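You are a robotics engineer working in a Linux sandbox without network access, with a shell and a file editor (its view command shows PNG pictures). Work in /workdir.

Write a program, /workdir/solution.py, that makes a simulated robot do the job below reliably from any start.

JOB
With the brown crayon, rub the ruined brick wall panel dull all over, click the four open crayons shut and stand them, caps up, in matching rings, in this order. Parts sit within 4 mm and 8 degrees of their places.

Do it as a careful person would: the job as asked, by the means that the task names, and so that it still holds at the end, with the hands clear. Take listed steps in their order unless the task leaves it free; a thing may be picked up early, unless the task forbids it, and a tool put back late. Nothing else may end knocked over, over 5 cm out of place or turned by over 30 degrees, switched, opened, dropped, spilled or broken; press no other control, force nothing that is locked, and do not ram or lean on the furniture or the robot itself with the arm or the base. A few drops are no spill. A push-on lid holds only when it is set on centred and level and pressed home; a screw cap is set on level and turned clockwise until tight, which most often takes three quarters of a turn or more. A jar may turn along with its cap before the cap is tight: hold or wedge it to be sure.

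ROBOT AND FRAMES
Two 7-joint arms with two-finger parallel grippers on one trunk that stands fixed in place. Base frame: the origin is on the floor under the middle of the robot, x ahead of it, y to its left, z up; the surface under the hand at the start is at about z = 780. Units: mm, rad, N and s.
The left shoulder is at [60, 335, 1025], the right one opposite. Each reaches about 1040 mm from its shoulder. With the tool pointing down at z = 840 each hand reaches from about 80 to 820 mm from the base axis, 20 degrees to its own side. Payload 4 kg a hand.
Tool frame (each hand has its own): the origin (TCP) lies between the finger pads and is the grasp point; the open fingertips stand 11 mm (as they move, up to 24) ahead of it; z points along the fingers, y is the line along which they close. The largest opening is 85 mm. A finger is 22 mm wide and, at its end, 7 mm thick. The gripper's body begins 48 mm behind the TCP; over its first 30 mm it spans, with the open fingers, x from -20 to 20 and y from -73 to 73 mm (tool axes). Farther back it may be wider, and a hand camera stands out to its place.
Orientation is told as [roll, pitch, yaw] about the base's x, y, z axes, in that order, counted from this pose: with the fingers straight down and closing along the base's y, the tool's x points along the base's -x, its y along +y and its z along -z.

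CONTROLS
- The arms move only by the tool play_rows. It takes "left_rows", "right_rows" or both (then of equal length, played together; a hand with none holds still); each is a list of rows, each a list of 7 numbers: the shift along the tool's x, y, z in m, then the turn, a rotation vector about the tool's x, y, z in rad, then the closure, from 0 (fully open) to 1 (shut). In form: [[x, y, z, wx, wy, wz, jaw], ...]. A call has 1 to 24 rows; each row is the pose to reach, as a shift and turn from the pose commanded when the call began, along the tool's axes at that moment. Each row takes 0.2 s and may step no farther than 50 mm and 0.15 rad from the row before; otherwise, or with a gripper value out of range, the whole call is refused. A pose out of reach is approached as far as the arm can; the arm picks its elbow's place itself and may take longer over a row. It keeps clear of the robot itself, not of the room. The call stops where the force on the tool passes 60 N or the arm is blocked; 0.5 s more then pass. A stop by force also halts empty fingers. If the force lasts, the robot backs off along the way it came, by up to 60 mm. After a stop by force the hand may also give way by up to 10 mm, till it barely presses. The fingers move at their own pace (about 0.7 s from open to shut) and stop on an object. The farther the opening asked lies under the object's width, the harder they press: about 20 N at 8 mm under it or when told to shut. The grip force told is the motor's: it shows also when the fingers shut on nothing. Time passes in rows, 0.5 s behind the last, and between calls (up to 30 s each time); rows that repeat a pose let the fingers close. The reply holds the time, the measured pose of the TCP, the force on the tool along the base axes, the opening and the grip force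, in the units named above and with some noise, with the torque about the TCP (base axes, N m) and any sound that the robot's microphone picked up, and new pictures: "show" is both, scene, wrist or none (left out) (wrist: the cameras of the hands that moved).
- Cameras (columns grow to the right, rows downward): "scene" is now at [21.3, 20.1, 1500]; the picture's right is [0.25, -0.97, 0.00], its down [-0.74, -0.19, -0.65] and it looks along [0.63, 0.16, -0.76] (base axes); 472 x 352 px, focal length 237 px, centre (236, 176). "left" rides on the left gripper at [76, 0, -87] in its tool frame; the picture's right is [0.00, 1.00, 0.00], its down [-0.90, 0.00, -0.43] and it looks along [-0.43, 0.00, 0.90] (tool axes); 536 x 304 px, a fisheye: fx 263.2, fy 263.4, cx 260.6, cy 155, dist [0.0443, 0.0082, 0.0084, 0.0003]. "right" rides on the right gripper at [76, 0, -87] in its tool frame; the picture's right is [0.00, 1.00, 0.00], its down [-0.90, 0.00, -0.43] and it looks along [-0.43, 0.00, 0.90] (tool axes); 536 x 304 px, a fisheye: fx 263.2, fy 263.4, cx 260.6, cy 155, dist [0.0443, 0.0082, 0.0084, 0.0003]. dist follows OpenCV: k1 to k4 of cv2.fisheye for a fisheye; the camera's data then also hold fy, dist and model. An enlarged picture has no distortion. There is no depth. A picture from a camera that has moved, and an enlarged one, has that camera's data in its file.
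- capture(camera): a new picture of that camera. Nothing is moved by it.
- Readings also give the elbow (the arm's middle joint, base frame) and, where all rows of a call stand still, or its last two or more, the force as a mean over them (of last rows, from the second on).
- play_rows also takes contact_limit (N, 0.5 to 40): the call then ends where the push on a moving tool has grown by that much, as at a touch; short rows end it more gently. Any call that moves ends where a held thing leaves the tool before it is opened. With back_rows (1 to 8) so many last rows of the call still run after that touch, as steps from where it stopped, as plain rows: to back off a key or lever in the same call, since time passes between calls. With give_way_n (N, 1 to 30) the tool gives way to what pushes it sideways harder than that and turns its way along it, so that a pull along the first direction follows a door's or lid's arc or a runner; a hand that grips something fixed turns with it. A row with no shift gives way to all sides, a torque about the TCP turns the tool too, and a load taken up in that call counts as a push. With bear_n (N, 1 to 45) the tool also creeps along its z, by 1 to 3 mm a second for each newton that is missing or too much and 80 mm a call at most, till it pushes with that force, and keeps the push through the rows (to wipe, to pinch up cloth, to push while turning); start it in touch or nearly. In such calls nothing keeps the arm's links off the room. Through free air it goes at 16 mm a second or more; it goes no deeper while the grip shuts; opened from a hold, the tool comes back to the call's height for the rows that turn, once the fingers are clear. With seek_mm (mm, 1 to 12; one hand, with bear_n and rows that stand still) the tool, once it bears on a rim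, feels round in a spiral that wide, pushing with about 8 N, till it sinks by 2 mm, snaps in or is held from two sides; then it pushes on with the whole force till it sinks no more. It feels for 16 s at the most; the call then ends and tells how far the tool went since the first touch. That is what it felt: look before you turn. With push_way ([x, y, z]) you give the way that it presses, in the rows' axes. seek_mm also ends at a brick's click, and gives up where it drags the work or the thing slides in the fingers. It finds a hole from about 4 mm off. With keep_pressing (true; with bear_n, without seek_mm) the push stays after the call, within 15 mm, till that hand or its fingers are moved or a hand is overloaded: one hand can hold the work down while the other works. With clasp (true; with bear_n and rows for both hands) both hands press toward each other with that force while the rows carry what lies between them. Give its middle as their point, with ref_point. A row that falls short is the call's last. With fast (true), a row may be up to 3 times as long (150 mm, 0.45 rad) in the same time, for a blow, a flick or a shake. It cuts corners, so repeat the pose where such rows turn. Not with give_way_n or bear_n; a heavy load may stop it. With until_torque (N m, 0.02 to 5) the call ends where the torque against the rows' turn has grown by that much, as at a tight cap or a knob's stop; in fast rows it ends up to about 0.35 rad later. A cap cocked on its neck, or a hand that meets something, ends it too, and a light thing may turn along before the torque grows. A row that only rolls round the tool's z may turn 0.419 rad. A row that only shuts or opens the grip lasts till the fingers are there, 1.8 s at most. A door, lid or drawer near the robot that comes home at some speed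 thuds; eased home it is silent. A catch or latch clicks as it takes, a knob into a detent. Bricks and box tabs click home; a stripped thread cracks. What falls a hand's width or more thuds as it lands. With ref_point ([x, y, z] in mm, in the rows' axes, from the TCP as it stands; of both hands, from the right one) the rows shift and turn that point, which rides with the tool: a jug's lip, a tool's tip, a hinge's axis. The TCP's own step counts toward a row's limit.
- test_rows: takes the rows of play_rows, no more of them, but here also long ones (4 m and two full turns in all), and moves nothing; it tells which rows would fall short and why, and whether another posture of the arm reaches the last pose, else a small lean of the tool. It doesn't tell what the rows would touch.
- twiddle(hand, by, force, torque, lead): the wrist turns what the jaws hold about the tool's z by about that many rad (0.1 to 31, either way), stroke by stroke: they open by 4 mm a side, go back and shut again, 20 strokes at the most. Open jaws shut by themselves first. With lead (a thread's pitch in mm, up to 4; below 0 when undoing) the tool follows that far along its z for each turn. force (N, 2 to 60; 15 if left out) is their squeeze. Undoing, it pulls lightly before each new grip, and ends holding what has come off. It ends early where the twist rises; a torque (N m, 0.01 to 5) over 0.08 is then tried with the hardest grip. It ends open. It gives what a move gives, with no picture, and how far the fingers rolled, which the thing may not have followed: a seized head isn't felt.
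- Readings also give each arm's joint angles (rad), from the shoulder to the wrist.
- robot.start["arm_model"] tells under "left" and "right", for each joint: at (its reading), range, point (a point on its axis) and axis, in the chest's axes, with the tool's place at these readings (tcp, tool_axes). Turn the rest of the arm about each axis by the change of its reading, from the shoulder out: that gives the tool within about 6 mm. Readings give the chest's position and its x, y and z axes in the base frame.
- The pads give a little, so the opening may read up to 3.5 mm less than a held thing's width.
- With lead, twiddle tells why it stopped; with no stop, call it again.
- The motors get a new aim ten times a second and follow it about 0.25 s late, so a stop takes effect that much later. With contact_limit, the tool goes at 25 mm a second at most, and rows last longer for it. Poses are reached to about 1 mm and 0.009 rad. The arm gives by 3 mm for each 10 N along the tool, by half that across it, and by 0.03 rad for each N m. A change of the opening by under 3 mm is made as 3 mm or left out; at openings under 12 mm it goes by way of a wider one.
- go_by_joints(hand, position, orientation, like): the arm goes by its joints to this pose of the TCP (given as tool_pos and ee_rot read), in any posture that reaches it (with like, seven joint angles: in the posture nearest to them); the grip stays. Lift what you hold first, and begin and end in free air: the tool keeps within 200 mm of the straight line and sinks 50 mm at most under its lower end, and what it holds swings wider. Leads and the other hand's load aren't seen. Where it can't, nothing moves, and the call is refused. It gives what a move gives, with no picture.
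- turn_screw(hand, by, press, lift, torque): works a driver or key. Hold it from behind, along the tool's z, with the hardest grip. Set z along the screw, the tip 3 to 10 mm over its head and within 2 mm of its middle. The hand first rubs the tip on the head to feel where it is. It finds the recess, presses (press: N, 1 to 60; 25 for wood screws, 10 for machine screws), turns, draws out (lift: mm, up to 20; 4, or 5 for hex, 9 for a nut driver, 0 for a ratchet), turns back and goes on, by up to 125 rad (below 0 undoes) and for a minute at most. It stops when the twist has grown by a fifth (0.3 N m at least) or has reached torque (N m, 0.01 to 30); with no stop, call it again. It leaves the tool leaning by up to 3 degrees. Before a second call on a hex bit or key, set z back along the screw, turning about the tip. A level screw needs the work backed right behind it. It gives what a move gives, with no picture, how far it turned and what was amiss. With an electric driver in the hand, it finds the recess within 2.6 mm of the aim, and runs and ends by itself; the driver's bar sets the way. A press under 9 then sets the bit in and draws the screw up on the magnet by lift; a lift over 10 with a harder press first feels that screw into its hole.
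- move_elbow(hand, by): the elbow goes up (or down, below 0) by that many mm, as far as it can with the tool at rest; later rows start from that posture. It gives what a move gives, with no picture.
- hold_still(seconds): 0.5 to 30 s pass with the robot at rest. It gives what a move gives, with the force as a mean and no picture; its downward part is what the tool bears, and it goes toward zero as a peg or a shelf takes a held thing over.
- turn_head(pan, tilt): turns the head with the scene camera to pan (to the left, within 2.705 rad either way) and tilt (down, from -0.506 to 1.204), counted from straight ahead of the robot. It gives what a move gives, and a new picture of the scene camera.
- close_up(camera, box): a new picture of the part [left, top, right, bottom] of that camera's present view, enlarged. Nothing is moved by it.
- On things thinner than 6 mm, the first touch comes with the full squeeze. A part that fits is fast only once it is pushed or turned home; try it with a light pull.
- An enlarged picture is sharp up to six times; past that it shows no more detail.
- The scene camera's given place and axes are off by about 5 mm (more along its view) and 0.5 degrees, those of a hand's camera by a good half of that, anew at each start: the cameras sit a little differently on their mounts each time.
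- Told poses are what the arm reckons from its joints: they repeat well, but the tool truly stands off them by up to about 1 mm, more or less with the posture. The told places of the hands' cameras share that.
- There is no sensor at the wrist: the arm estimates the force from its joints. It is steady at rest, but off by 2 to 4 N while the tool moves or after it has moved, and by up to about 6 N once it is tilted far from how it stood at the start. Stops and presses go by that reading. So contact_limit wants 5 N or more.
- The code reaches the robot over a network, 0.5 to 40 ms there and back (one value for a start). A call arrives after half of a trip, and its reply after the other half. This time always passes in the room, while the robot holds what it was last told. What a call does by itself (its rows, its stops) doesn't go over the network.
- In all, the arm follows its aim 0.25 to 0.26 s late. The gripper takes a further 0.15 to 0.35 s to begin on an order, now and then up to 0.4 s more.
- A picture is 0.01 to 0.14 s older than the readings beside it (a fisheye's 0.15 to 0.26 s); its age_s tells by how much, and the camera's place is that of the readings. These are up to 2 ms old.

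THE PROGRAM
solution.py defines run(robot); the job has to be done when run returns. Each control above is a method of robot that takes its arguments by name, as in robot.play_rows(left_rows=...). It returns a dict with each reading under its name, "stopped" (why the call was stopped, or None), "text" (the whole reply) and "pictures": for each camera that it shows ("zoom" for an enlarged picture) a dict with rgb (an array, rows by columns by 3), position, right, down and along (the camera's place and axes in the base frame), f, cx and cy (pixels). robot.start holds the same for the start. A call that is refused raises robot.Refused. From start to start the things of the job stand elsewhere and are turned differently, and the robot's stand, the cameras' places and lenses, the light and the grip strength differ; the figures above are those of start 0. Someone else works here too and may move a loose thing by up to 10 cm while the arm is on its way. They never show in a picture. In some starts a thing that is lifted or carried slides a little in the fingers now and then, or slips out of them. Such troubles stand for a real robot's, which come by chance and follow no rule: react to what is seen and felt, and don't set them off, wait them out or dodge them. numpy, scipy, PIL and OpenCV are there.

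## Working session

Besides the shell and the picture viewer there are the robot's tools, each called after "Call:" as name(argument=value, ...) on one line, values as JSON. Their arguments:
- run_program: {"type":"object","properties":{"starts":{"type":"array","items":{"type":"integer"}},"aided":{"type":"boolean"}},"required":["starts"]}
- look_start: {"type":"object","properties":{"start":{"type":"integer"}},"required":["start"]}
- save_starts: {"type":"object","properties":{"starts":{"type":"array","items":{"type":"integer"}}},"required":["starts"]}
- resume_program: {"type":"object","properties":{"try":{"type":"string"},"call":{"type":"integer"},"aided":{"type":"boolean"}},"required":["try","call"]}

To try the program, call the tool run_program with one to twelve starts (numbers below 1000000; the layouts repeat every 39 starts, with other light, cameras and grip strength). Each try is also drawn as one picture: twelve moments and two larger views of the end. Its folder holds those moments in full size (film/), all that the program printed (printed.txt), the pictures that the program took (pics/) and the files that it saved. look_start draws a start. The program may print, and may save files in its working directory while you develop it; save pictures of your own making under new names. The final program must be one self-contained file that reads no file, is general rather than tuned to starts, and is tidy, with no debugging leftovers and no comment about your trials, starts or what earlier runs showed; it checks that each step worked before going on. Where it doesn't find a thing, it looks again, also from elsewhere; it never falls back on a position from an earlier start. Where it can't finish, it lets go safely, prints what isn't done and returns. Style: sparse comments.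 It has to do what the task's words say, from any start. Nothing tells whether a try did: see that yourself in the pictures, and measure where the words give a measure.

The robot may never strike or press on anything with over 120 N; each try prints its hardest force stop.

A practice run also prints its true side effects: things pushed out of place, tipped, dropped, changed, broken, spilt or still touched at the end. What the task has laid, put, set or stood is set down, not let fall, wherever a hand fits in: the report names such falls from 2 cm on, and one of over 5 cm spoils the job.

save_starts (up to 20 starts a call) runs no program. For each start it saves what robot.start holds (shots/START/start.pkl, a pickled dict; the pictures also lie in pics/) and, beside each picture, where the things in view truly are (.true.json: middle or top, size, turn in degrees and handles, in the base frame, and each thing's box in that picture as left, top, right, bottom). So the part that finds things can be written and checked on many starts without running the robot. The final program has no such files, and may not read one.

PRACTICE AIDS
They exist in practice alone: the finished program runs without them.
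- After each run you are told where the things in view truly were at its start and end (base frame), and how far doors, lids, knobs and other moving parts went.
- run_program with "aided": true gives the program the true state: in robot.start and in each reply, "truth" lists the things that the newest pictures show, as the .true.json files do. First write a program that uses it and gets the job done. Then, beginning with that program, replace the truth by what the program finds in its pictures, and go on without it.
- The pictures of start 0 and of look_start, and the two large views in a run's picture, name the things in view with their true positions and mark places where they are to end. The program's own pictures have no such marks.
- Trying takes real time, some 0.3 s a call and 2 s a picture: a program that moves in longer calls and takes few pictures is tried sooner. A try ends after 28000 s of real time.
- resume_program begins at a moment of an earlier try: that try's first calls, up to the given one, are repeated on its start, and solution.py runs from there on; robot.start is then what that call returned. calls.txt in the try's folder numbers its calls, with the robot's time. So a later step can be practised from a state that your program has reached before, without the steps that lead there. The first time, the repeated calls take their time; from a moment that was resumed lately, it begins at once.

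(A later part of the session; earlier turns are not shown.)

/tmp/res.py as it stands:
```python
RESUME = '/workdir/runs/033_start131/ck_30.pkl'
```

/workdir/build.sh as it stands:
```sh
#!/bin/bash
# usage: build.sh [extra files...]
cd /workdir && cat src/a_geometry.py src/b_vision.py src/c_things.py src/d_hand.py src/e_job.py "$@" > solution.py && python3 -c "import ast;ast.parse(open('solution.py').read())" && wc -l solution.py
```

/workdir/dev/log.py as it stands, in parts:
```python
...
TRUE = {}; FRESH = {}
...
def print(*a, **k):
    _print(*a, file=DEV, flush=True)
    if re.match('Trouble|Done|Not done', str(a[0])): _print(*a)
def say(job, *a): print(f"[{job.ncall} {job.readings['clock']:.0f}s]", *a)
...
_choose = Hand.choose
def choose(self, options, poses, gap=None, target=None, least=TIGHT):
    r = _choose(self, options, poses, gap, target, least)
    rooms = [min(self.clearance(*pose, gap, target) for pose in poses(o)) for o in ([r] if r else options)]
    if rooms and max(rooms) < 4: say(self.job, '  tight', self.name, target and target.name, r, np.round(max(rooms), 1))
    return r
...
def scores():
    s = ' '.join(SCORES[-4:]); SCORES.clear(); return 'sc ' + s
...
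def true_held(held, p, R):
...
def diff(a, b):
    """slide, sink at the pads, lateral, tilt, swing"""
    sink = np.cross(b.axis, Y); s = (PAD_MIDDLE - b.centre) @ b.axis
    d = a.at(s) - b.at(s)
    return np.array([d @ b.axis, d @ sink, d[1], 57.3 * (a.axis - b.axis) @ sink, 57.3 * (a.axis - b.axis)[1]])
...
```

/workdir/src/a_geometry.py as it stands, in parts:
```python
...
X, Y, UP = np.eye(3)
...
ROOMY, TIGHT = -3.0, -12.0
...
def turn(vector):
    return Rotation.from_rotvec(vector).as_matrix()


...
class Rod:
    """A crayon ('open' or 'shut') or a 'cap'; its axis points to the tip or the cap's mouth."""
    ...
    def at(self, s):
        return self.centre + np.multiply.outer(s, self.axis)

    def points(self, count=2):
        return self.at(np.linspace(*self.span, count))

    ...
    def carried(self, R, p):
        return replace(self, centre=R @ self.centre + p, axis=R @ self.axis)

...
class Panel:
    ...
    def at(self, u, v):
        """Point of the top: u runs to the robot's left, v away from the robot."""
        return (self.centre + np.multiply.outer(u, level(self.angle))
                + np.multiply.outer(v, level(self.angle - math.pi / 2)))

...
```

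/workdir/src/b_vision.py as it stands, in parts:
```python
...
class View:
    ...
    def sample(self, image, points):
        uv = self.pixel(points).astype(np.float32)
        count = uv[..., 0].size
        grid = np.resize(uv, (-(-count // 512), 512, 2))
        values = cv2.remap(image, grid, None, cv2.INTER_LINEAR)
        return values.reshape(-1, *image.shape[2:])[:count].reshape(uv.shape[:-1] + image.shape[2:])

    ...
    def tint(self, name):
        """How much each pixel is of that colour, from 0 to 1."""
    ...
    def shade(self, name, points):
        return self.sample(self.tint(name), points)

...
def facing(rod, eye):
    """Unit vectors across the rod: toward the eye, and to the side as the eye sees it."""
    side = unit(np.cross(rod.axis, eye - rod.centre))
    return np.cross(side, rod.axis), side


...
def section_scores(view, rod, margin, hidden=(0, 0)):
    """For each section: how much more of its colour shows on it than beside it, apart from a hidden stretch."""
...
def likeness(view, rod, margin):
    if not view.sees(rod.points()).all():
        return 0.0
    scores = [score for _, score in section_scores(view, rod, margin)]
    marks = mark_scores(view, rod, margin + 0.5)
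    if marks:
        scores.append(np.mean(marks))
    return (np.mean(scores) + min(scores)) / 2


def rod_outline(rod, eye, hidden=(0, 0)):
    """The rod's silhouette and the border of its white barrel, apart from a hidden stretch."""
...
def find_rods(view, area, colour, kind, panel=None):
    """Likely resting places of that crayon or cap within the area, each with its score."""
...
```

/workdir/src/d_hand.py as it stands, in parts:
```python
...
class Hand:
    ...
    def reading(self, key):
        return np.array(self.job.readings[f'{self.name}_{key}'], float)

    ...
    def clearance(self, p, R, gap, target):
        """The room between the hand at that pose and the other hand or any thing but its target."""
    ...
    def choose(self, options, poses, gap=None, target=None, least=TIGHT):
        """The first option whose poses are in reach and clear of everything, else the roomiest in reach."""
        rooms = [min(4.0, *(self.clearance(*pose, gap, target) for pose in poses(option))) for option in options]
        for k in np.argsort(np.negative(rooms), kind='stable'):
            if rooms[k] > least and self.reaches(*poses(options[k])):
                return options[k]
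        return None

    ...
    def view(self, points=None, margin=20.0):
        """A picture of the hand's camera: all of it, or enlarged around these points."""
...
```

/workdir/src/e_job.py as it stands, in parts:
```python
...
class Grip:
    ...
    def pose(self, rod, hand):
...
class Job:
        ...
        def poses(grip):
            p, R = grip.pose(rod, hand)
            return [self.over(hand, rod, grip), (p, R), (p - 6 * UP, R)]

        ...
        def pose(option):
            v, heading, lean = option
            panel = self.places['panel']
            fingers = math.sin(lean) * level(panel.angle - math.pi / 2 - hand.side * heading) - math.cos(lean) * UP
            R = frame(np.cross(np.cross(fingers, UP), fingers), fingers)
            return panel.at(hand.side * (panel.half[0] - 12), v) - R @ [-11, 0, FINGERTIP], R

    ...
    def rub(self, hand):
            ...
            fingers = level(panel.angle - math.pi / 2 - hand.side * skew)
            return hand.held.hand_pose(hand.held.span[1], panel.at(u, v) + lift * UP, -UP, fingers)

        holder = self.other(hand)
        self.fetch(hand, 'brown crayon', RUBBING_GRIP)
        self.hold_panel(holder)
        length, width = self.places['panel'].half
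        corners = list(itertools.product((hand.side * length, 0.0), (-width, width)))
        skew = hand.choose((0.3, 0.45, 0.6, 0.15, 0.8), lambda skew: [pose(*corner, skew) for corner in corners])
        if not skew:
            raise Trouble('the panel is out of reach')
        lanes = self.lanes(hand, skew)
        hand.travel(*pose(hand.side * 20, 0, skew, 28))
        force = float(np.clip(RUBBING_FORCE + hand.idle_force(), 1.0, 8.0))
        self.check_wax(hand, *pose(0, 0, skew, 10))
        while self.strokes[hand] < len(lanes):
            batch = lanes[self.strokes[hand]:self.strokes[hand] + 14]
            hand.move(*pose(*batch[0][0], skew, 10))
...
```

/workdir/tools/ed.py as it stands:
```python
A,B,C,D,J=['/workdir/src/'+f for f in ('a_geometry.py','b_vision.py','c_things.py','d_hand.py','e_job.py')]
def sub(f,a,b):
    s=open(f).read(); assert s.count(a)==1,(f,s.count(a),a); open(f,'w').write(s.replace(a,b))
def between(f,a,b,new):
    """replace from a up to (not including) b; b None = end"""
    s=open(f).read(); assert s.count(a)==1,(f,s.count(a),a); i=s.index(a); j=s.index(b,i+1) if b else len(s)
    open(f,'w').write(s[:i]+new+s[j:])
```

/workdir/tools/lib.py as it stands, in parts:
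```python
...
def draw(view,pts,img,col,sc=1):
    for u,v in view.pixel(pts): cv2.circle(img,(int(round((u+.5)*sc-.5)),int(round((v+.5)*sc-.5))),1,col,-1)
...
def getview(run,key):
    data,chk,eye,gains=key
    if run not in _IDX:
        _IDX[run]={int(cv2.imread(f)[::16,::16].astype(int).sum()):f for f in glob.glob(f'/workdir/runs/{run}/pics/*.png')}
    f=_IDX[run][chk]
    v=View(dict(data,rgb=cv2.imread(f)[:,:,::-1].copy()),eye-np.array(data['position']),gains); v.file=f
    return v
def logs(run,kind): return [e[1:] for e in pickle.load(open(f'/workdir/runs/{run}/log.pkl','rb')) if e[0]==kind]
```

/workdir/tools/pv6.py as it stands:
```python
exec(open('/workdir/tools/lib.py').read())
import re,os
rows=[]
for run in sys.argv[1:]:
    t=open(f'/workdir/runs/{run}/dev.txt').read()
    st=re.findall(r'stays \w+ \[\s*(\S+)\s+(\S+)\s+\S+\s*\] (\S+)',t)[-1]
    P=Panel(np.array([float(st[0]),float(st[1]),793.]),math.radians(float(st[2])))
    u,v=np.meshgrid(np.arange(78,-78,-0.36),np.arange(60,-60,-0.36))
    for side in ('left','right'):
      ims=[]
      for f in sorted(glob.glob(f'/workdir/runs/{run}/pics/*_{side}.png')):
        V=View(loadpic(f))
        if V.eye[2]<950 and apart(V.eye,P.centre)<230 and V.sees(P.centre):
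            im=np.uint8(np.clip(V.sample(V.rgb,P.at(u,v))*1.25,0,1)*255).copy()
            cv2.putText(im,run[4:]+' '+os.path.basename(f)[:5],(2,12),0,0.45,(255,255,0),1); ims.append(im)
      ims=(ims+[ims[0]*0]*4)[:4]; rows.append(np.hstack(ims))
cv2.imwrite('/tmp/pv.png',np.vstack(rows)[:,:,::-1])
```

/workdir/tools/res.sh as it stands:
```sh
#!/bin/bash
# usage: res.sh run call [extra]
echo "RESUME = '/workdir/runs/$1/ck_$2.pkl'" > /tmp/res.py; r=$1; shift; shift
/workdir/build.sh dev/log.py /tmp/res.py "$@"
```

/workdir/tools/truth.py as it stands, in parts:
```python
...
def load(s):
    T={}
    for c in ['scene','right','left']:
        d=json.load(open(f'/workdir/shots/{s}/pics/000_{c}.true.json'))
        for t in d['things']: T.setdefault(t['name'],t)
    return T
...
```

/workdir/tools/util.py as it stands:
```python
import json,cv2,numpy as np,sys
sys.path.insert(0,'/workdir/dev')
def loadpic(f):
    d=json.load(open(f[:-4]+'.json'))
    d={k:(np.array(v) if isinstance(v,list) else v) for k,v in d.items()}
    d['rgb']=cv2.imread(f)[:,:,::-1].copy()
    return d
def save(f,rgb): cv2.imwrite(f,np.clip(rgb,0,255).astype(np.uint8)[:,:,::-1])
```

```bash
cd /workdir; cat > /tmp/e.py <<'E'
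exec(open('/workdir/tools/ed.py').read())
sub(D,"def choose(self, options, poses, gap=None, target=None, least=TIGHT):","def choose(self, options, poses, gap=None, target=None, least=TIGHT, enough=4.0):")
sub(D,"rooms = [min(4.0, *(","rooms = [min(enough, *(")
sub(J,"""        skew = hand.choose((0.3, 0.45, 0.6, 0.15, 0.8), lambda skew: [pose(*corner, skew) for corner in corners])
""","""        skew = hand.choose((0.3, 0.15, 0.45, 0.6, 0.8), lambda skew: [pose(*corner, skew) for corner in corners], enough=ROOMY)
""")
L='/workdir/dev/log.py'
sub(L,"def choose(self, options, poses, gap=None, target=None, least=TIGHT):\n    r = _choose(self, options, poses, gap, target, least)","def choose(self, options, poses, gap=None, target=None, least=TIGHT, enough=4.0):\n    r = _choose(self, options, poses, gap, target, least, enough)\n    if enough != 4.0: say(self.job, '  skews', self.name, r, np.round([[self.clearance(*pose, gap, target) for pose in poses(o)] for o in options], 1).tolist())")
sub(L,"if rooms and max(rooms) < 4:","if rooms and max(rooms) < -2:")
E
python3 /tmp/e.py; cat > tools/evcmp.py <<'E'
import sys,pickle,numpy as np,math
from collections import defaultdict
np.set_printoptions(precision=2,suppress=True,linewidth=170)
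A,B=(pickle.load(open(f'/tmp/ev_{t}.pkl','rb')) for t in sys.argv[1:3])
def findq(e):
    _,n,f,colour,kind,T,r,area=e
    if not T: return None
    c=np.array(T[0]); mid=np.array([area[0]+area[1],area[2]+area[3]])/2
    inside=np.linalg.norm(c[:2]-mid)<15
    good=[s for s,p,a in r if np.linalg.norm(p[:2]-c[:2])<4.5]
    bad=[s for s,p,a in r if np.linalg.norm(p[:2]-c[:2])>=4.5]
    return inside,max(good,default=0),max(bad,default=0)
S=defaultdict(list)
for k in sorted(A):
    if k not in B: continue
    a,b=A[k],B[k]
    if a[0]=='find':
        qa,qb=findq(a),findq(b)
        if not qa: continue
        if qa[0]: S['find',a[3],a[4]].append((qa[1],qb[1],qa[1]-qa[2],qb[1]-qb[2]))
        if (qa[0] and (min(qa[1],qb[1])<0.55 or min(qa[1]-qa[2],qb[1]-qb[2])<0.1)) or (not qa[0] and max(qa[2],qb[2])>0.5):
            print(k[0],a[2][-12:-4],a[3],a[4],'in' if qa[0] else 'out',np.array(qa[1:]),np.array(qb[1:]))
    if a[0]=='held':
        T=a[5]; ea=eb=0
        if T:
            s=-61 if a[4]=='shut' else 20 if a[4]=='cap' else 56
            ea,eb=(np.linalg.norm(np.cross(x[1]+s*x[2]-T[0]-s*T[1],T[1])) for x in (a[6],b[6]))
        S['held',a[3],a[4],len(a[2])].append((a[6][0],b[6][0],-ea,-eb))
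        if min(a[6][0],b[6][0])<0.35 or abs(ea-eb)>1.2: print(k[0],a[2][0][-12:-4],'held',a[3],a[4],len(a[2]),np.array([a[6][0],b[6][0],ea,eb]))
    if a[0]=='ring':
        sa,sb=(min(s for s,p in x[4]) for x in (a,b))
        S['ring',a[3]].append((sa,sb,0,0))
        if min(sa,sb)<0.6: print(k[0],a[2][0][-12:-4],'ring',a[3],np.array([sa,sb]))
for k in sorted(S):
    v=np.array(S[k]); print(k,len(v),'mean',v.mean(0),'min',v.min(0))
E
sleep 240; cat /tmp/ev_old.txt
```

```text
2241 667.8026809692383
```

```bash
cd /workdir; cp -r src /tmp/src_new; (OMP_NUM_THREADS=1 nohup python3 tools/evall.py /tmp/src_new new find,held,ring 033 032 > /tmp/ev_new.txt 2>&1 &) ; cat > /tmp/x.py <<'E'

def tweak(job):
    def stop(self, *a): raise SystemExit('enough')
    Job.let_go = stop
    _bear = Hand.bear
    n = Counter()
    def bear(self, poses, force, **k):
        if k: return _bear(self, poses, force, **k)
        r = _bear(self, poses, force)
        self.view()
        P = TRUE['ruined brick wall panel']; C = TRUE['brown crayon']
        t = true_held(self.held, *self.pose)
        tip = t.carried(self.rot, self.pos).points()[1]
        loc = turn(-math.radians(P['yaw']) * UP) @ (tip - P['centre'])
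        say(job, 'lane', self.pos, self.reading('ft_force'), 'panel', P['centre'], P['yaw'], 'tip', loc, 'held', diff(self.held, t))
        n['n'] += 1
        if n['n'] > 24: raise SystemExit('enough')
        return r
    Hand.bear = bear
E
tools/res.sh 033_start131 30 /tmp/x.py
```

```text
1763 solution.py
```

Call:
resume_program(try="033_start131", call=30, aided=true)

```text
start 131: the program ran to its end; ended at 242 s after 92 calls; force stops 0; side effects: brick panel is still touched; crayon brown is still touched; picture: runs/035_start131/film.png
truly, at the start (base frame, mm): brown crayon middle [579.0, -104.0, 794.0], turned -128.0 degrees; ruined brick wall panel middle [714.0, -45.0, 790.0], turned -104.0 degrees; crayon stand middle [710.0, 195.0, 810.0], turned -90.0 degrees; red crayon middle [605.0, 165.0, 794.0], turned 0.0 degrees; green crayon middle [550.0, 165.0, 794.0], turned 0.0 degrees; yellow crayon middle [825.0, -170.0, 794.0], turned 0.0 degrees; red crayon cap middle [680.0, 90.0, 794.0], turned 90.0 degrees; brown crayon cap middle [680.0, -190.0, 806.0], turned -90.0 degrees; green crayon cap middle [565.0, 40.0, 794.0], turned 90.0 degrees; yellow crayon cap middle [750.0, -160.0, 794.0], turned 90.0 degrees; wet paste panel middle [570.0, -325.0, 782.0], turned -96.0 degrees; brown crayon twist knob middle [547.0, -144.0, 794.0], turned to 1260.0 degrees (shut 0.0, open 1260.0); green crayon twist knob middle [550.0, 217.0, 794.0], turned to 630.0 degrees (shut 0.0, open 1260.0); green crayon stick middle [550.0, 126.0, 794.0], slid to 14.0 (shut 0.0, open 28.0); red crayon twist knob middle [605.0, 217.0, 794.0], turned to 630.0 degrees (shut 0.0, open 1260.0); red crayon stick middle [605.0, 126.0, 794.0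], slid to 14.0 (shut 0.0, open 28.0)
truly, at the end (base frame, mm): brown crayon middle [739.0, -50.0, 863.0], turned 2.0 degrees; ruined brick wall panel middle [714.0, -45.0, 790.0], turned -104.0 degrees; crayon stand middle [710.0, 195.0, 810.0], turned -90.0 degrees; red crayon middle [605.0, 165.0, 794.0], turned 0.0 degrees; green crayon middle [550.0, 165.0, 794.0], turned 0.0 degrees; yellow crayon middle [825.0, -170.0, 794.0], turned 0.0 degrees; red crayon cap middle [680.0, 90.0, 794.0], turned 88.0 degrees; brown crayon cap middle [680.0, -190.0, 806.0], turned -90.0 degrees; green crayon cap middle [565.0, 40.0, 794.0], turned 88.0 degrees; yellow crayon cap middle [750.0, -160.0, 794.0], turned 88.0 degrees; brown crayon stick middle [739.0, -51.0, 810.0], slid to 28.0 (shut 0.0, open 28.0); glass craft mat middle [695.0, 0.0, 783.0], turned -90.0 degrees; brown crayon twist knob middle [740.0, -49.0, 915.0], turned to 1258.4 degrees (shut 0.0, open 1260.0); practice brick panel middle [828.0, 20.0, 788.0], turned -93.0 degrees; yellow crayon twist knob middle [825.0, -118.0, 794.0], turned to 630.0 degrees (shut 0.0, open 1260.0); red crayon stick middle [605.0, 126.0, 794.0], slid to 14.0 (shut 0.0, open 28.0)
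truly, parts that move: brown crayon twist knob turns from 0 (shut) to 1260 (open) degrees: 1260 at the start, 1258.4 to 1260 on the way, 1258.4 at the end; green crayon twist knob turns from 0 (shut) to 1260 (open) degrees: 630 at the start, 630 to 630 on the way, 630 at the end; green crayon stick slides from 0 (shut) to 28 (open) mm: 14 at the start, 14 to 14 on the way, 14 at the end; red crayon twist knob turns from 0 (shut) to 1260 (open) degrees: 630 at the start, 630 to 630 on the way, 630 at the end; red crayon stick slides from 0 (shut) to 28 (open) mm: 14 at the start, 14 to 14 on the way, 14 at the end; brown crayon stick slides from 0 (shut) to 28 (open) mm: 28 at the start, 28 to 28 on the way, 28 at the end; yellow crayon twist knob turns from 0 (shut) to 1260 (open) degrees: 630 at the start, 630 to 630 on the way, 630 at the end; yellow crayon stick slides from 0 (shut) to 28 (open) mm: 14 at the start, 14 to 14 on the way, 14 at the end
Traceback (most recent call last):
  File "solution.py", line 1613, in g
    r = f(self, *a, **k)
  File "solution.py", line 1341, in rub
    hand.bear([(flat(p) + height * UP, R) for p, R in (pose(u, v, skew) for u, v in lane)], force)
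    ~~~~~~~~~^^^^^^^^^^^^^^^^^^^^^^^^^^^^^^^^^^^^^^^^^^^^^^^^^^^^^^^^^^^^^^^^^^^^^^^^^^^^^^^^^^^^^
  File "solution.py", line 1761, in bear
    if n['n'] > 24: raise SystemExit('enough')
                    ^^^^^^^^^^^^^^^^^^^^^^^^^^
SystemExit: enough
```

```bash
cd /workdir; cat runs/035_start131/dev.txt | cut -c1-230; cat /tmp/ev_new.txt
```

```text
[30 81s] == rub right
[36 88s] look right brown crayon True sc 0.93 [ 580.4 -103.9  793.5] 51 err [0.3 1.  1.1] axerr [-0.1 -0.3 -0.1]
[41 98s]   feel right True short [-0.3  0.5  8.2] z 811.1 F [2.1 2.  0.9] [1.2 3.3 2.2] 
[44 101s] took right brown crayon roll 0.0 gap 14.5 20.7 [-19.    0.    7.2] [7.  0.  7.1] q [-0.4  0.9 -0.8  2.  -0.2 -0.2  1.1]
[49 112s] look left panel True sc 0.99 [713.3 -41.9 793. ] 75.9 err [-0.7  3.1]
[52 119s]   feel left True short [-0.5  0.1  9.3] z 816.6 F [ 1.3  3.7 -2.9] [1.4 2.9 0.3] 
[54 121s] stays True [713.6 -42.  793. ] 76.1 err [-0.4  3. ]
[55 121s]   skews right 0.3 [[75.3, -1.1, 42.0, 22.2], [77.3, -1.1, 41.4, 9.6], [73.3, -1.1, 42.0, 34.4], [71.5, -1.1, 42.0, 42.3], [68.0, -1.1, 42.0, 22.1]]
[60 129s] idle 0.8
[60 129s]   q [-0.1  1.3 -0.7  0.8 -0.1  1.1  1.6] [ 0.5  0.7 -0.1  1.7  1.6  0.4  1.2]
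[63 131s]    held brown crayon n2 sc 0.78 prior-true [-0.   1.  -0.4 -0.  -0. ] fit-true [-0.8  1.5 -0.3 -3.4  0.1] 28.0
[65 136s]   feel right True short [ 0.2 -0.3 23.4] z 854.7 F [0.7 2.9 1.6] [0.4 2.4 2.1] 
[67 139s] lane [648.  -27.7 854.9] [-0.3 -1.5  4.8] panel [714.0, -45.0, 790.0] -104.0 tip [ -5.7 -51.6   2.5] held [-0.1  0.8  0.3  0.5 -0.1]
[69 143s] lane [640.9 -97.3 854.5] [-0.4  4.7  5.3] panel [714.0, -45.0, 790.0] -104.0 tip [ 62.3 -41.9   2.5] held [ 0.3  0.6 -0.3  0.5 -0.3]
[71 147s] lane [646.5 -28.9 854.7] [0.4 1.  2. ] panel [714.0, -45.0, 790.0] -104.0 tip [ -3.8 -52.2   2.5] held [0.  0.3 0.2 0.7 0.3]
[73 151s] lane [ 655.  -103.1  854.6] [0.  4.6 3.6] panel [714.0, -45.0, 790.0] -104.0 tip [ 65.4 -26.7   2.5] held [ 0.2  0.8 -0.   0.5 -0.1]
[75 155s] lane [654.5 -31.  854.5] [ 0.5 -1.5  3.8] panel [714.0, -45.0, 790.0] -104.0 tip [ -4.6 -43.4   2.5] held [ 0.2  0.1 -0.1  0.1 -0.2]
[77 159s] lane [ 666.6 -104.4  854.6] [0.2 4.2 2.3] panel [714.0, -45.0, 790.0] -104.0 tip [ 63.  -15.9   2.5] held [ 0.2  1.3 -0.5  0.3 -0.2]
[79 163s] lane [666.3 -32.9 854.7] [1.9 0.2 3.2] panel [714.0, -45.0, 790.0] -104.0 tip [ -4.5 -32.8   2.5] held [0.1 1.1 0.2 0.6 0.2]
[81 167s] lane [ 677.9 -107.6  854.5] [1.  4.6 3. ] panel [714.0, -45.0, 790.0] -104.0 tip [64.5 -2.5  2.5] held [0.2 0.6 0.6 0.3 0.3]
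[83 171s] lane [679.3 -37.1 854.7] [-0.2 -0.7  4.6] panel [714.0, -45.0, 790.0] -104.0 tip [ -3.8 -19.2   2.5] held [ 0.1  1.  -0.   0.4  0.4]
[85 175s] lane [ 689.6 -110.7  854.5] [0.8 3.8 3. ] panel [714.0, -45.0, 790.0] -104.0 tip [63.7  9.   2.5] held [ 0.3  0.3 -0.5  0.5  0.3]
[87 179s] lane [690.9 -39.1 854.3] [0.8 0.7 4. ] panel [714.0, -45.0, 790.0] -104.0 tip [-5.  -7.1  2.5] held [ 0.5  0.6 -0.7  0.7  0.8]
[89 183s] lane [ 701.9 -115.2  854.5] [0.9 4.  3.7] panel [714.0, -45.0, 790.0] -104.0 tip [66.4 22.   2.5] held [0.3 0.7 0.  0.6 0.6]
[91 187s] lane [702.4 -40.2 854.3] [ 0.  -0.3  2.8] panel [714.0, -45.0, 790.0] -104.0 tip [-5.7  4.   2.5] held [0.5 1.1 0.2 0.4 1. ]
[93 191s] lane [ 714.5 -117.2  854.1] [-0.3  4.7  2.8] panel [714.0, -45.0, 790.0] -104.0 tip [64.5 34.6  2.5] held [ 0.5  1.2 -0.1  0.5  0.2]
[93 191s]   bear 816.4/15 854.9/5 854.5/5 854.7/2 854.6/4 854.5/4 854.6/2 854.7/3 854.5/3 854.7/5 854.5/3 854.3/4 854.5/4 854.3/3 854.1/3
[95 192s] stays True [713.4 -44.2 793. ] 76.1 err [-0.6  0.8]
[95 192s]   q [-0.1  1.3 -0.7  0.8 -0.1  1.1  1.6] [ 0.4  0.8 -0.1  1.7  1.9  0.3  1. ]
[98 194s]    held brown crayon n2 sc 0.83 prior-true [ 0.3  1.1 -0.3  0.8  0.5] fit-true [-0.8  1.7 -0.5 -3.2  0.1] 28.0
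[100 199s]   feel right True short [-0.1  0.4 23. ] z 854.3 F [0.4 3.  1.4] [1.7 1.4 1.5] 
[102 202s] lane [715.7 -47.7 854.2] [ 0.8 -1.6  4.9] panel [714.0, -45.0, 790.0] -104.0 tip [-3.  19.1  2.5] held [ 0.6  0.4 -0.4  0.6  0.4]
[104 206s] lane [ 724.6 -121.2  854.2] [-0.7  5.   3.9] panel [714.0, -45.0, 790.0] -104.0 tip [65.9 45.6  2.5] held [ 0.5  0.4 -0.   0.6  0.3]
[106 210s] lane [727.6 -51.7 854.3] [-0.4 -0.6  4.2] panel [714.0, -45.0, 790.0] -104.0 tip [-1.1 32.   2.5] held [0.5 0.4 0.3 0.4 0.1]
[108 214s] lane [ 727.2 -121.4  853.9] [3.2 4.1 3.9] panel [714.0, -45.0, 790.0] -104.0 tip [65.4 47.5  2.5] held [ 0.8  1.  -0.2  0.8  0.5]
[110 218s] lane [738.8 -53.2 853.9] [ 1.6 -0.8  4.2] panel [714.0, -45.0, 790.0] -104.0 tip [-2.8 42.9  2.5] held [ 0.9  0.6 -0.   0.6  0.3]
[112 222s] lane [ 727.6 -124.   854.1] [0.8 2.7 3.9] panel [714.0, -45.0, 790.0] -104.0 tip [68.8 49.4  2.5] held [0.7 0.4 0.3 0.6 0.5]
[114 226s] lane [744.8 -53.2 854.2] [ 1.5 -0.6  5.4] panel [714.0, -45.0, 790.0] -104.0 tip [-4.2 48.7  2.5] held [0.6 0.6 0.  0.6 0.7]
[116 230s] lane [ 727.8 -122.2  853.7] [-0.5  4.9  3.4] panel [714.0, -45.0, 790.0] -104.0 tip [66.9 48.9  2.5] held [0.9 0.7 0.1 1.  0.6]
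[118 234s] lane [732.2 -51.9 854.2] [ 1.7 -0.9  4.1] panel [714.0, -45.0, 790.0] -104.0 tip [-2.1 35.1  2.5] held [ 0.6  1.1 -0.7  1.   0.7]
[120 238s] lane [ 727.8 -121.4  854. ] [1.8 5.  4.3] panel [714.0, -45.0, 790.0] -104.0 tip [65.4 47.8  2.5] held [ 0.8  0.8 -0.3  1.1  0.3]
[122 242s] lane [721.1 -51.2 853.9] [ 2.2 -2.   4.8] panel [714.0, -45.0, 790.0] -104.0 tip [-0.3 25.   2.5] held [ 0.8  0.9 -0.2  0.8  0.1]
[122 242s] END [] set() set()
```

```bash
cd /workdir; for i in $(seq 56); do [ -s /tmp/ev_new.txt ] && break; sleep 10; done; cat /tmp/ev_new.txt; python3 tools/evcmp.py old new
```

```text
2241 802.8585224151611
032_start110 693_zoom green open in [0.   0.51] [0.49 0.52]
032_start111 694_zoom green open in [0.   0.45] [0.48 0.45]
032_start111 734_zoom yellow open in [0.52 0.2 ] [0.52 0.2 ]
032_start111 773_zoom red open in [0.   0.52] [0.44 0.52]
032_start111 813_zoom brown open in [0.   0.62] [0.45 0.62]
032_start112 026_zoom brown open in [0.   0.79] [0.   0.79]
032_start112 033_zoom brown cap out [0.   0.56] [0.   0.56]
032_start112 682_zoom green open in [0.   0.46] [0.48 0.46]
032_start112 720_zoom yellow open in [0.   0.46] [0.43 0.46]
032_start112 758_zoom red open in [0.41 0.21] [0.43 0.21]
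032_start112 800_zoom brown open in [0.   0.62] [0.39 0.62]
032_start113 710_zoom green open in [0.39 0.2 ] [0.43 0.2 ]
032_start113 749_zoom yellow open in [0.54 0.17] [0.54 0.29]
032_start113 790_zoom red open in [0.   0.26] [0.43 0.26]
032_start113 828_zoom brown open in [0.   0.35] [0.47 0.35]
032_start116 031_zoom brown cap out [0.   0.58] [0.   0.56]
032_start116 765_zoom yellow open in [0.   0.45] [0.43 0.45]
032_start116 805_zoom red open in [0.   0.47] [0.44 0.47]
032_start116 847_zoom brown open in [0.   0.32] [0.46 0.32]
032_start117 029_zoom brown cap in [0.   0.84] [0.   0.84]
032_start117 048_zoom green cap in [0. 0.] [0. 0.]
032_start117 719_zoom green open in [0.   0.54] [0.47 0.54]
032_start117 797_zoom red open in [0.   0.26] [0.45 0.26]
032_start117 839_zoom brown open in [0.   0.61] [0.46 0.61]
032_start118 676_zoom green open in [0.   0.28] [0.48 0.28]
032_start118 714_zoom yellow open in [0.52 0.2 ] [0.52 0.22]
032_start119 031_zoom brown cap out [0.   0.73] [0.   0.73]
032_start120 756_zoom green open in [0.   0.46] [0.45 0.46]
032_start120 792_zoom yellow open in [0.54 0.2 ] [0.55 0.2 ]
032_start120 832_zoom red open in [0.39 0.22] [0.42 0.22]
032_start120 871_zoom brown open in [0.   0.62] [0.46 0.62]
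032_start121 041_zoom brown cap out [0.   0.58] [0.   0.58]
033_start114 769_zoom yellow open in [0.49 0.21] [0.49 0.21]
033_start114 809_zoom red open in [0.   0.26] [0.44 0.26]
033_start114 853_zoom brown open in [0.   0.33] [0.47 0.33]
033_start119 043_zoom brown cap in [0.84 0.81] [0.87 0.84]
033_start119 741_zoom green open in [0.   0.55] [0.49 0.55]
033_start122 026_zoom brown cap out [0.   0.57] [0.   0.57]
033_start122 722_zoom green open in [0.   0.32] [0.5  0.32]
033_start122 757_zoom yellow open in [0.   0.52] [0.43 0.52]
033_start122 792_zoom red open in [0.   0.57] [0.44 0.57]
033_start122 831_zoom brown open in [0.   0.28] [0.47 0.28]
033_start123 038_zoom yellow open in [0.   0.62] [0.83 0.25]
033_start123 039_zoom brown cap in [0.66 0.57] [0.88 0.  ]
033_start123 297_zoom brown cap in [0.43 0.52] [0.74 0.  ]
033_start123 515_zoom held yellow cap 1 [0.21 0.71 2.06 2.14]
033_start123 572_zoom held yellow cap 1 [0.35 0.88 0.41 0.29]
033_start123 581_zoom held yellow cap 2 [0.33 0.64 1.49 1.5 ]
033_start123 584_zoom held yellow cap 2 [0.29 0.58 0.65 0.65]
033_start123 659_zoom held green cap 1 [0.7  0.91 3.13 1.  ]
033_start123 782_zoom green open in [0.   0.44] [0.44 0.44]
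033_start123 838_zoom ring yellow [0.45 0.93]
033_start123 887_zoom ring yellow [0.4  0.82]
033_start123 935_zoom ring yellow [0.49 0.79]
033_start123 984_zoom ring yellow [0.48 0.79]
033_start123 028_zoom ring yellow [0.57 0.9 ]
033_start123 033_zoom ring yellow [0.59 0.81]
033_start123 052_zoom red open in [0.   0.46] [0.44 0.46]
033_start125 031_zoom brown cap in [0.57 0.77] [0.57 0.78]
033_start125 304_zoom brown cap in [0.56 0.  ] [0.55 0.  ]
033_start125 488_zoom held yellow cap 1 [0.76 0.87 1.61 0.34]
033_start125 780_zoom red open in [0.   0.26] [0.45 0.26]
033_start125 820_zoom brown open in [0.   0.37] [0.44 0.37]
033_start126 803_zoom red open in [0.   0.46] [0.44 0.46]
033_start126 843_zoom brown open in [0.   0.61] [0.39 0.61]
033_start127 045_zoom brown cap in [0.92 0.84] [0.92 0.84]
033_start127 722_zoom green open in [0.   0.46] [0.49 0.46]
033_start127 760_zoom yellow open in [0.47 0.22] [0.47 0.22]
033_start127 799_zoom red open in [0.51 0.22] [0.51 0.22]
033_start127 835_zoom brown open in [0.   0.62] [0.45 0.62]
033_start128 280_zoom held brown open 2 [0.34 0.63 0.96 1.13]
033_start128 719_zoom green open in [0.   0.45] [0.44 0.45]
033_start128 757_zoom yellow open in [0.48 0.2 ] [0.48 0.22]
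033_start128 795_zoom red open in [0.   0.47] [0.44 0.47]
033_start129 031_zoom brown cap out [0.   0.55] [0.   0.55]
033_start129 291_zoom held brown open 2 [0.33 0.4  0.33 0.34]
033_start129 429_zoom brown open in [0.   0.44] [0.87 0.44]
033_start129 784_zoom green open in [0.  0.3] [0.48 0.3 ]
033_start129 822_zoom yellow open in [0.   0.46] [0.41 0.46]
033_start129 860_zoom red open in [0.41 0.2 ] [0.44 0.2 ]
033_start129 900_zoom brown open in [0.   0.63] [0.4  0.63]
033_start130 131_zoom brown open in [0.   0.57] [0.68 0.57]
033_start130 195_zoom brown open in [0.   0.41] [0.53 0.41]
033_start130 202_zoom brown open in [0.43 0.32] [0.54 0.63]
033_start130 215_zoom brown open in [0.54 0.  ] [0.54 0.44]
033_start130 284_zoom brown open in [0.  0.4] [0.52 0.4 ]
033_start131 847_zoom green open in [0.   0.46] [0.47 0.46]
033_start131 922_zoom red open in [0.   0.54] [0.44 0.54]
033_start131 967_zoom brown open in [0.   0.61] [0.46 0.61]
033_start135 765_zoom yellow open in [0.   0.23] [0.45 0.23]
033_start135 803_zoom red open in [0.   0.25] [0.44 0.25]
('find', 'brown', 'cap') 73 mean [0.83 0.85 0.6  0.63] min [ 0.    0.   -0.84 -0.84]
('find', 'brown', 'open') 177 mean [0.76 0.81 0.55 0.53] min [ 0.    0.   -0.79 -0.79]
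('find', 'brown', 'shut') 20 mean [0.77 0.77 0.58 0.58] min [0.72 0.72 0.52 0.52]
('find', 'green', 'cap') 80 mean [0.95 0.95 0.61 0.61] min [0. 0. 0. 0.]
('find', 'green', 'open') 69 mean [0.69 0.78 0.46 0.55] min [ 0.    0.43 -0.55 -0.07]
('find', 'green', 'shut') 20 mean [0.78 0.78 0.59 0.58] min [0.72 0.72 0.54 0.54]
('find', 'red', 'cap') 71 mean [0.96 0.96 0.61 0.61] min [0.84 0.84 0.39 0.39]
('find', 'red', 'open') 65 mean [0.69 0.78 0.44 0.53] min [ 0.    0.42 -0.57 -0.13]
('find', 'red', 'shut') 20 mean [0.81 0.81 0.62 0.62] min [0.78 0.78 0.56 0.56]
('find', 'yellow', 'cap') 61 mean [0.95 0.96 0.64 0.64] min [0.82 0.83 0.41 0.41]
('find', 'yellow', 'open') 99 mean [0.77 0.8  0.56 0.6 ] min [ 0.    0.41 -0.62 -0.08]
('find', 'yellow', 'shut') 24 mean [0.79 0.79 0.59 0.59] min [0.73 0.73 0.51 0.51]
('held', 'brown', 'cap', 1) 29 mean [ 0.91  0.93 -1.7  -1.7 ] min [ 0.48  0.75 -4.7  -4.7 ]
('held', 'brown', 'cap', 2) 59 mean [ 0.78  0.79 -1.03 -1.04] min [ 0.58  0.64 -3.41 -3.75]
('held', 'brown', 'open', 1) 79 mean [ 0.96  0.96 -2.12 -2.12] min [  0.53   0.53 -18.81 -18.81]
('held', 'brown', 'open', 2) 240 mean [ 0.73  0.75 -1.01 -1.01] min [ 0.33  0.4  -3.19 -3.25]
('held', 'brown', 'shut', 1) 21 mean [ 0.95  0.95 -1.95 -1.96] min [ 0.75  0.73 -7.62 -7.79]
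('held', 'brown', 'shut', 2) 41 mean [ 0.92  0.92 -1.3  -1.29] min [ 0.85  0.87 -3.06 -3.06]
('held', 'green', 'cap', 1) 42 mean [ 0.92  0.93 -1.13 -1.09] min [ 0.68  0.72 -3.13 -2.84]
('held', 'green', 'cap', 2) 46 mean [ 0.7   0.71 -1.23 -1.25] min [ 0.35  0.36 -2.37 -2.37]
('held', 'green', 'open', 1) 22 mean [ 0.98  0.98 -1.38 -1.38] min [ 0.93  0.94 -3.74 -3.69]
('held', 'green', 'open', 2) 46 mean [ 0.91  0.91 -1.21 -1.21] min [ 0.66  0.66 -2.23 -2.23]
('held', 'green', 'shut', 1) 20 mean [ 0.96  0.96 -1.15 -1.14] min [ 0.94  0.94 -3.87 -3.87]
('held', 'green', 'shut', 2) 40 mean [ 0.89  0.89 -1.08 -1.08] min [ 0.82  0.83 -2.94 -2.94]
('held', 'red', 'cap', 1) 39 mean [ 0.99  0.99 -0.99 -0.99] min [ 0.97  0.97 -3.61 -3.61]
('held', 'red', 'cap', 2) 52 mean [ 0.95  0.95 -1.07 -1.07] min [ 0.83  0.83 -2.74 -2.74]
('held', 'red', 'open', 1) 21 mean [ 1.    1.   -1.42 -1.4 ] min [ 1.    1.   -3.47 -3.45]
('held', 'red', 'open', 2) 52 mean [ 0.92  0.92 -1.13 -1.13] min [ 0.68  0.68 -2.05 -2.05]
('held', 'red', 'shut', 1) 20 mean [ 0.98  0.98 -1.63 -1.62] min [ 0.9   0.91 -8.44 -8.29]
('held', 'red', 'shut', 2) 43 mean [ 0.96  0.96 -1.31 -1.31] min [ 0.91  0.91 -3.05 -3.05]
('held', 'yellow', 'cap', 1) 26 mean [ 0.77  0.85 -1.35 -1.27] min [ 0.21  0.71 -2.78 -2.78]
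('held', 'yellow', 'cap', 2) 49 mean [ 0.58  0.61 -1.18 -1.18] min [ 0.29  0.37 -2.23 -2.23]
('held', 'yellow', 'open', 1) 46 mean [ 0.89  0.89 -1.88 -1.87] min [  0.71   0.72 -11.45 -11.45]
('held', 'yellow', 'open', 2) 49 mean [ 0.84  0.85 -1.12 -1.12] min [ 0.62  0.62 -2.05 -2.2 ]
('held', 'yellow', 'shut', 1) 25 mean [ 0.9   0.91 -1.33 -1.33] min [ 0.84  0.84 -8.11 -8.09]
('held', 'yellow', 'shut', 2) 43 mean [ 0.86  0.87 -1.18 -1.18] min [ 0.77  0.79 -2.63 -2.64]
('ring', 'brown') 61 mean [0.97 0.96 0.   0.  ] min [0.88 0.88 0.   0.  ]
('ring', 'green') 60 mean [0.97 0.97 0.   0.  ] min [0.88 0.88 0.   0.  ]
('ring', 'red') 63 mean [0.96 0.96 0.   0.  ] min [0.88 0.88 0.   0.  ]
('ring', 'yellow') 71 mean [0.88 0.91 0.   0.  ] min [0.4  0.79 0.   0.  ]
```

```bash
cd /workdir; cat > tools/tv.py <<'E'
exec(open('/workdir/tools/lib.py').read())
ims=[]
for a in sys.argv[1:]:
    run,pic=a.split(':')
    for key,area,colour,kind,panel,T,n in logs(run,'find'):
        v=getview(run,key)
        if not v.file.split('/')[-1].startswith(pic): continue
        r=sorted(find_rods(v,area,colour,kind,panel and Panel(**panel)),key=lambda t:-t[0])
        im=np.ascontiguousarray(np.uint8(np.clip(v.rgb,0,1)*255))
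        for (s,x),c in zip(r[:2],((0,255,0),(0,255,255))):
            draw(v,rod_outline(x,v.eye)[0],im,c)
            print(a,colour,kind,round(float(s),2),x.centre,x.axis,T and T['centre'],[(t,round(float(q),2)) for t,q in section_scores(v,x,1.5)])
        ims.append(cv2.resize(np.vstack([im,np.uint8(np.dstack([v.tint(colour)]*3)*255)]),(400,800),interpolation=cv2.INTER_AREA)); break
save('/workdir/view/a.png',np.hstack(ims))
E
python3 tools/tv.py 033_start130:195 033_start130:215 033_start130:284 033_start125:031 033_start125:304
```

```text
033_start130:195 brown open 0.53 [375.85  -1.74 787.5 ] [ 0.84 -0.55  0.  ] [374.0, -3.0, 787.0] [('brown', 0.61), ('white', 0.76), ('brown', 0.09)]
033_start130:195 brown open 0.41 [370.26   2.05 787.5 ] [-0.83  0.55  0.  ] [374.0, -3.0, 787.0] [('brown', 0.77), ('white', 0.78), ('brown', 0.22)]
033_start130:215 brown open 0.54 [376.05  -1.33 787.5 ] [ 0.83 -0.55  0.  ] [374.0, -3.0, 787.0] [('brown', 0.62), ('white', 0.7), ('brown', 0.14)]
033_start130:215 brown open 0.52 [376.46   0.34 787.5 ] [-0.82  0.58  0.  ] [374.0, -3.0, 787.0] [('brown', 0.8), ('white', 0.56), ('brown', 0.29)]
033_start130:284 brown open 0.52 [374.96  -0.91 787.5 ] [ 0.83 -0.55  0.  ] [374.0, -3.0, 787.0] [('brown', 0.79), ('white', 0.7), ('brown', 0.11)]
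033_start130:284 brown open 0.4 [368.17   3.33 787.5 ] [-0.84  0.54  0.  ] [374.0, -3.0, 787.0] [('brown', 0.66), ('white', 0.74), ('brown', 0.17)]
033_start125:031 brown cap 0.78 [635.12 -98.29 793.5 ] [-0.43  0.9   0.  ] [630.0, -90.0, 806.0] [('brown', 0.81)]
033_start125:031 brown cap 0.57 [630.25 -86.83 806.  ] [ 0.  0. -1.] [630.0, -90.0, 806.0] [('brown', 0.57)]
033_start125:304 brown cap 0.55 [631. -92. 806.] [ 0.  0. -1.] [630.0, -90.0, 806.0] [('brown', 0.56)]
033_start125:304 brown cap 0.51 [627.62 -87.56 793.5 ] [ 0.53 -0.85 -0.  ] [630.0, -90.0, 806.0] [('brown', 0.51)]
```

View /workdir/view/a.png

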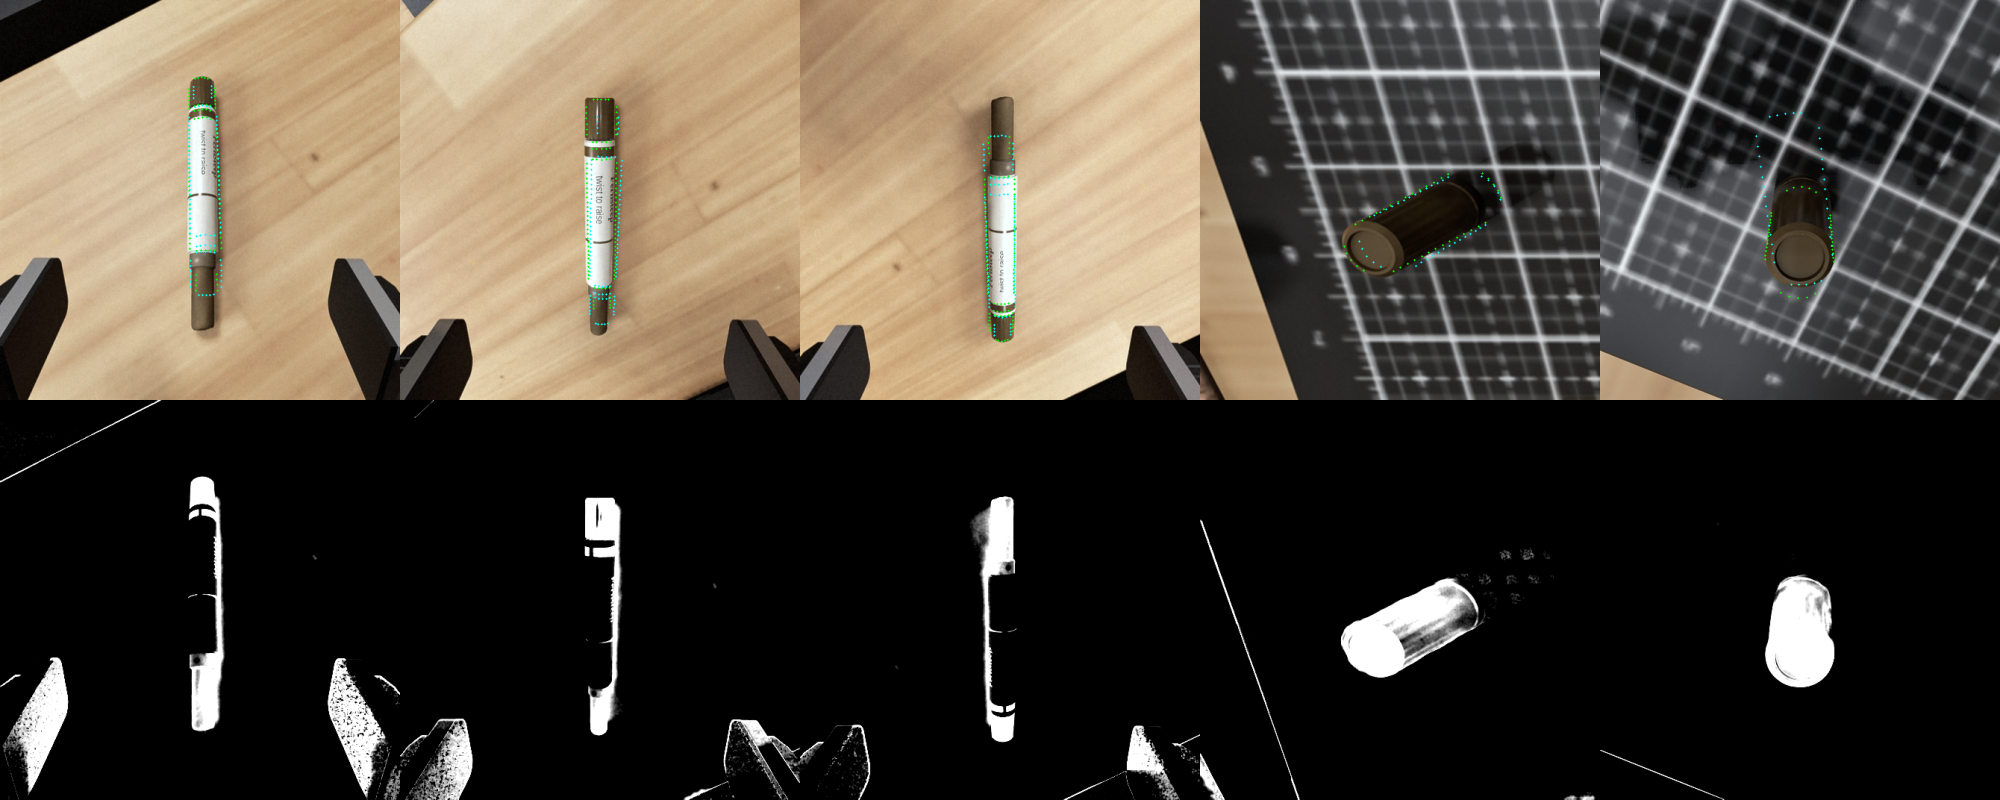

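```bash
cd /workdir; cat > tools/tsh.py <<'E'
exec(open('/workdir/tools/lib.py').read())
R=pickle.load(open('/tmp/ev_new.pkl','rb'))
seen=set()
for (run,i),e in sorted(R.items()):
    if e[0]!='find' or e[3]!='brown' or e[4]!='open' or not e[5] or e[5][0][0]>450 or not e[6]: continue
    if e[1]>620: continue
    key=pickle.load(open(f'/workdir/runs/{run}/log.pkl','rb'))[i][1]
    v=getview(run,key); s,c,a=e[6][0]
    rod=Rod('brown','open',c,a); near,side=facing(rod,v.eye)
    hsv=cv2.cvtColor(cv2.GaussianBlur(v.rgb,(0,0),0.6),cv2.COLOR_RGB2HSV)
    ss=np.linspace(44,56,8)
    on=np.median(v.sample(hsv,rod.at(ss)+5*near),0)
    fl=[np.median(v.sample(hsv,rod.at(ss)+w*7*side),0) for w in (1,-1)]; fl=min(fl,key=lambda t:t[2])
    if (run in seen) and s>0.7: continue
    seen.add(run)
    print(run[4:],e[2][-12:-9],round(s,2),'wax',on,'shadow',fl,'tint',round(float(max(v.shade('brown',rod.at(ss)+w*7*side).mean() for w in (1,-1))),2))
E
python3 tools/tsh.py
```

```text
start110 181 0.87 wax [35.21  0.41  0.29] shadow [28.31  0.32  0.56] tint 0.0
start111 179 0.76 wax [34.65  0.41  0.34] shadow [31.43  0.36  0.61] tint 0.02
start112 186 0.88 wax [34.88  0.4   0.33] shadow [30.4   0.25  0.67] tint 0.0
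start113 182 0.85 wax [34.96  0.39  0.33] shadow [29.55  0.2   0.73] tint 0.0
start115 182 0.91 wax [34.62  0.41  0.31] shadow [27.95  0.32  0.58] tint 0.0
start116 083 0.91 wax [35.6   0.39  0.35] shadow [32.87  0.23  0.68] tint 0.0
start117 203 0.9 wax [35.09  0.4   0.33] shadow [29.3   0.27  0.67] tint 0.0
start118 179 0.9 wax [35.36  0.39  0.35] shadow [29.97  0.27  0.64] tint 0.0
start119 215 0.9 wax [35.57  0.4   0.31] shadow [32.34  0.25  0.68] tint 0.0
start120 085 0.89 wax [35.42  0.37  0.41] shadow [29.79  0.26  0.77] tint 0.0
start121 205 0.85 wax [34.76  0.37  0.34] shadow [31.58  0.28  0.64] tint 0.0
start114 080 0.88 wax [34.99  0.38  0.38] shadow [30.68  0.31  0.65] tint 0.0
start119 190 0.88 wax [33.96  0.42  0.31] shadow [32.67  0.24  0.7 ] tint 0.0
start119 351 0.7 wax [34.84  0.45  0.29] shadow [33.9   0.34  0.49] tint 0.37
start122 188 0.88 wax [35.26  0.39  0.32] shadow [30.89  0.26  0.67] tint 0.0
start123 179 0.89 wax [34.6   0.39  0.33] shadow [30.6   0.26  0.67] tint 0.0
start125 177 0.82 wax [34.22  0.42  0.29] shadow [31.63  0.35  0.59] tint 0.01
start126 179 0.91 wax [35.73  0.38  0.36] shadow [30.31  0.27  0.71] tint 0.0
start127 192 0.87 wax [35.4   0.38  0.3 ] shadow [29.46  0.18  0.67] tint 0.0
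start128 081 0.89 wax [34.75  0.38  0.32] shadow [29.6   0.31  0.59] tint 0.0
start128 371 0.64 wax [33.59  0.36  0.37] shadow [28.93  0.43  0.52] tint 0.12
start129 193 0.88 wax [35.89  0.37  0.29] shadow [29.42  0.27  0.63] tint 0.0
start130 091 0.89 wax [34.65  0.37  0.44] shadow [36.66  0.22  0.8 ] tint 0.0
start130 195 0.53 wax [34.8   0.44  0.32] shadow [33.56  0.32  0.61] tint 0.2
start130 202 0.63 wax [32.68  0.58  0.2 ] shadow [35.73  0.21  0.5 ] tint 0.47
start130 215 0.54 wax [34.76  0.46  0.26] shadow [29.18  0.4   0.53] tint 0.42
start130 252 0.62 wax [32.95  0.55  0.29] shadow [35.65  0.23  0.58] tint 0.33
start130 284 0.52 wax [32.4   0.45  0.26] shadow [29.12  0.41  0.52] tint 0.45
start131 110 0.9 wax [35.04  0.39  0.36] shadow [35.2   0.17  0.74] tint 0.0
start135 087 0.89 wax [34.73  0.38  0.37] shadow [32.94  0.3   0.72] tint 0.0
```

```bash
cd /workdir; cat > /tmp/e.py <<'E'
exec(open('/workdir/tools/ed.py').read())
sub(B,"    return (np.mean(scores) + min(scores)) / 2\n\n\ndef rod_outline","    return 0.4 * np.mean(scores) + 0.4 * min(scores) + 0.2 * scores[-1]\n\n\ndef rod_outline")
E
python3 /tmp/e.py; rm -rf /tmp/src_new; cp -r src /tmp/src_new; (OMP_NUM_THREADS=1 nohup python3 tools/evall.py /tmp/src_new new2 find 033 032 > /tmp/ev_new2.txt 2>&1 &) ; python3 tools/pv6.py 033_start123 033_start127 033_start135; cp /tmp/pv.png view/a.png
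```

```text
(no output)
```

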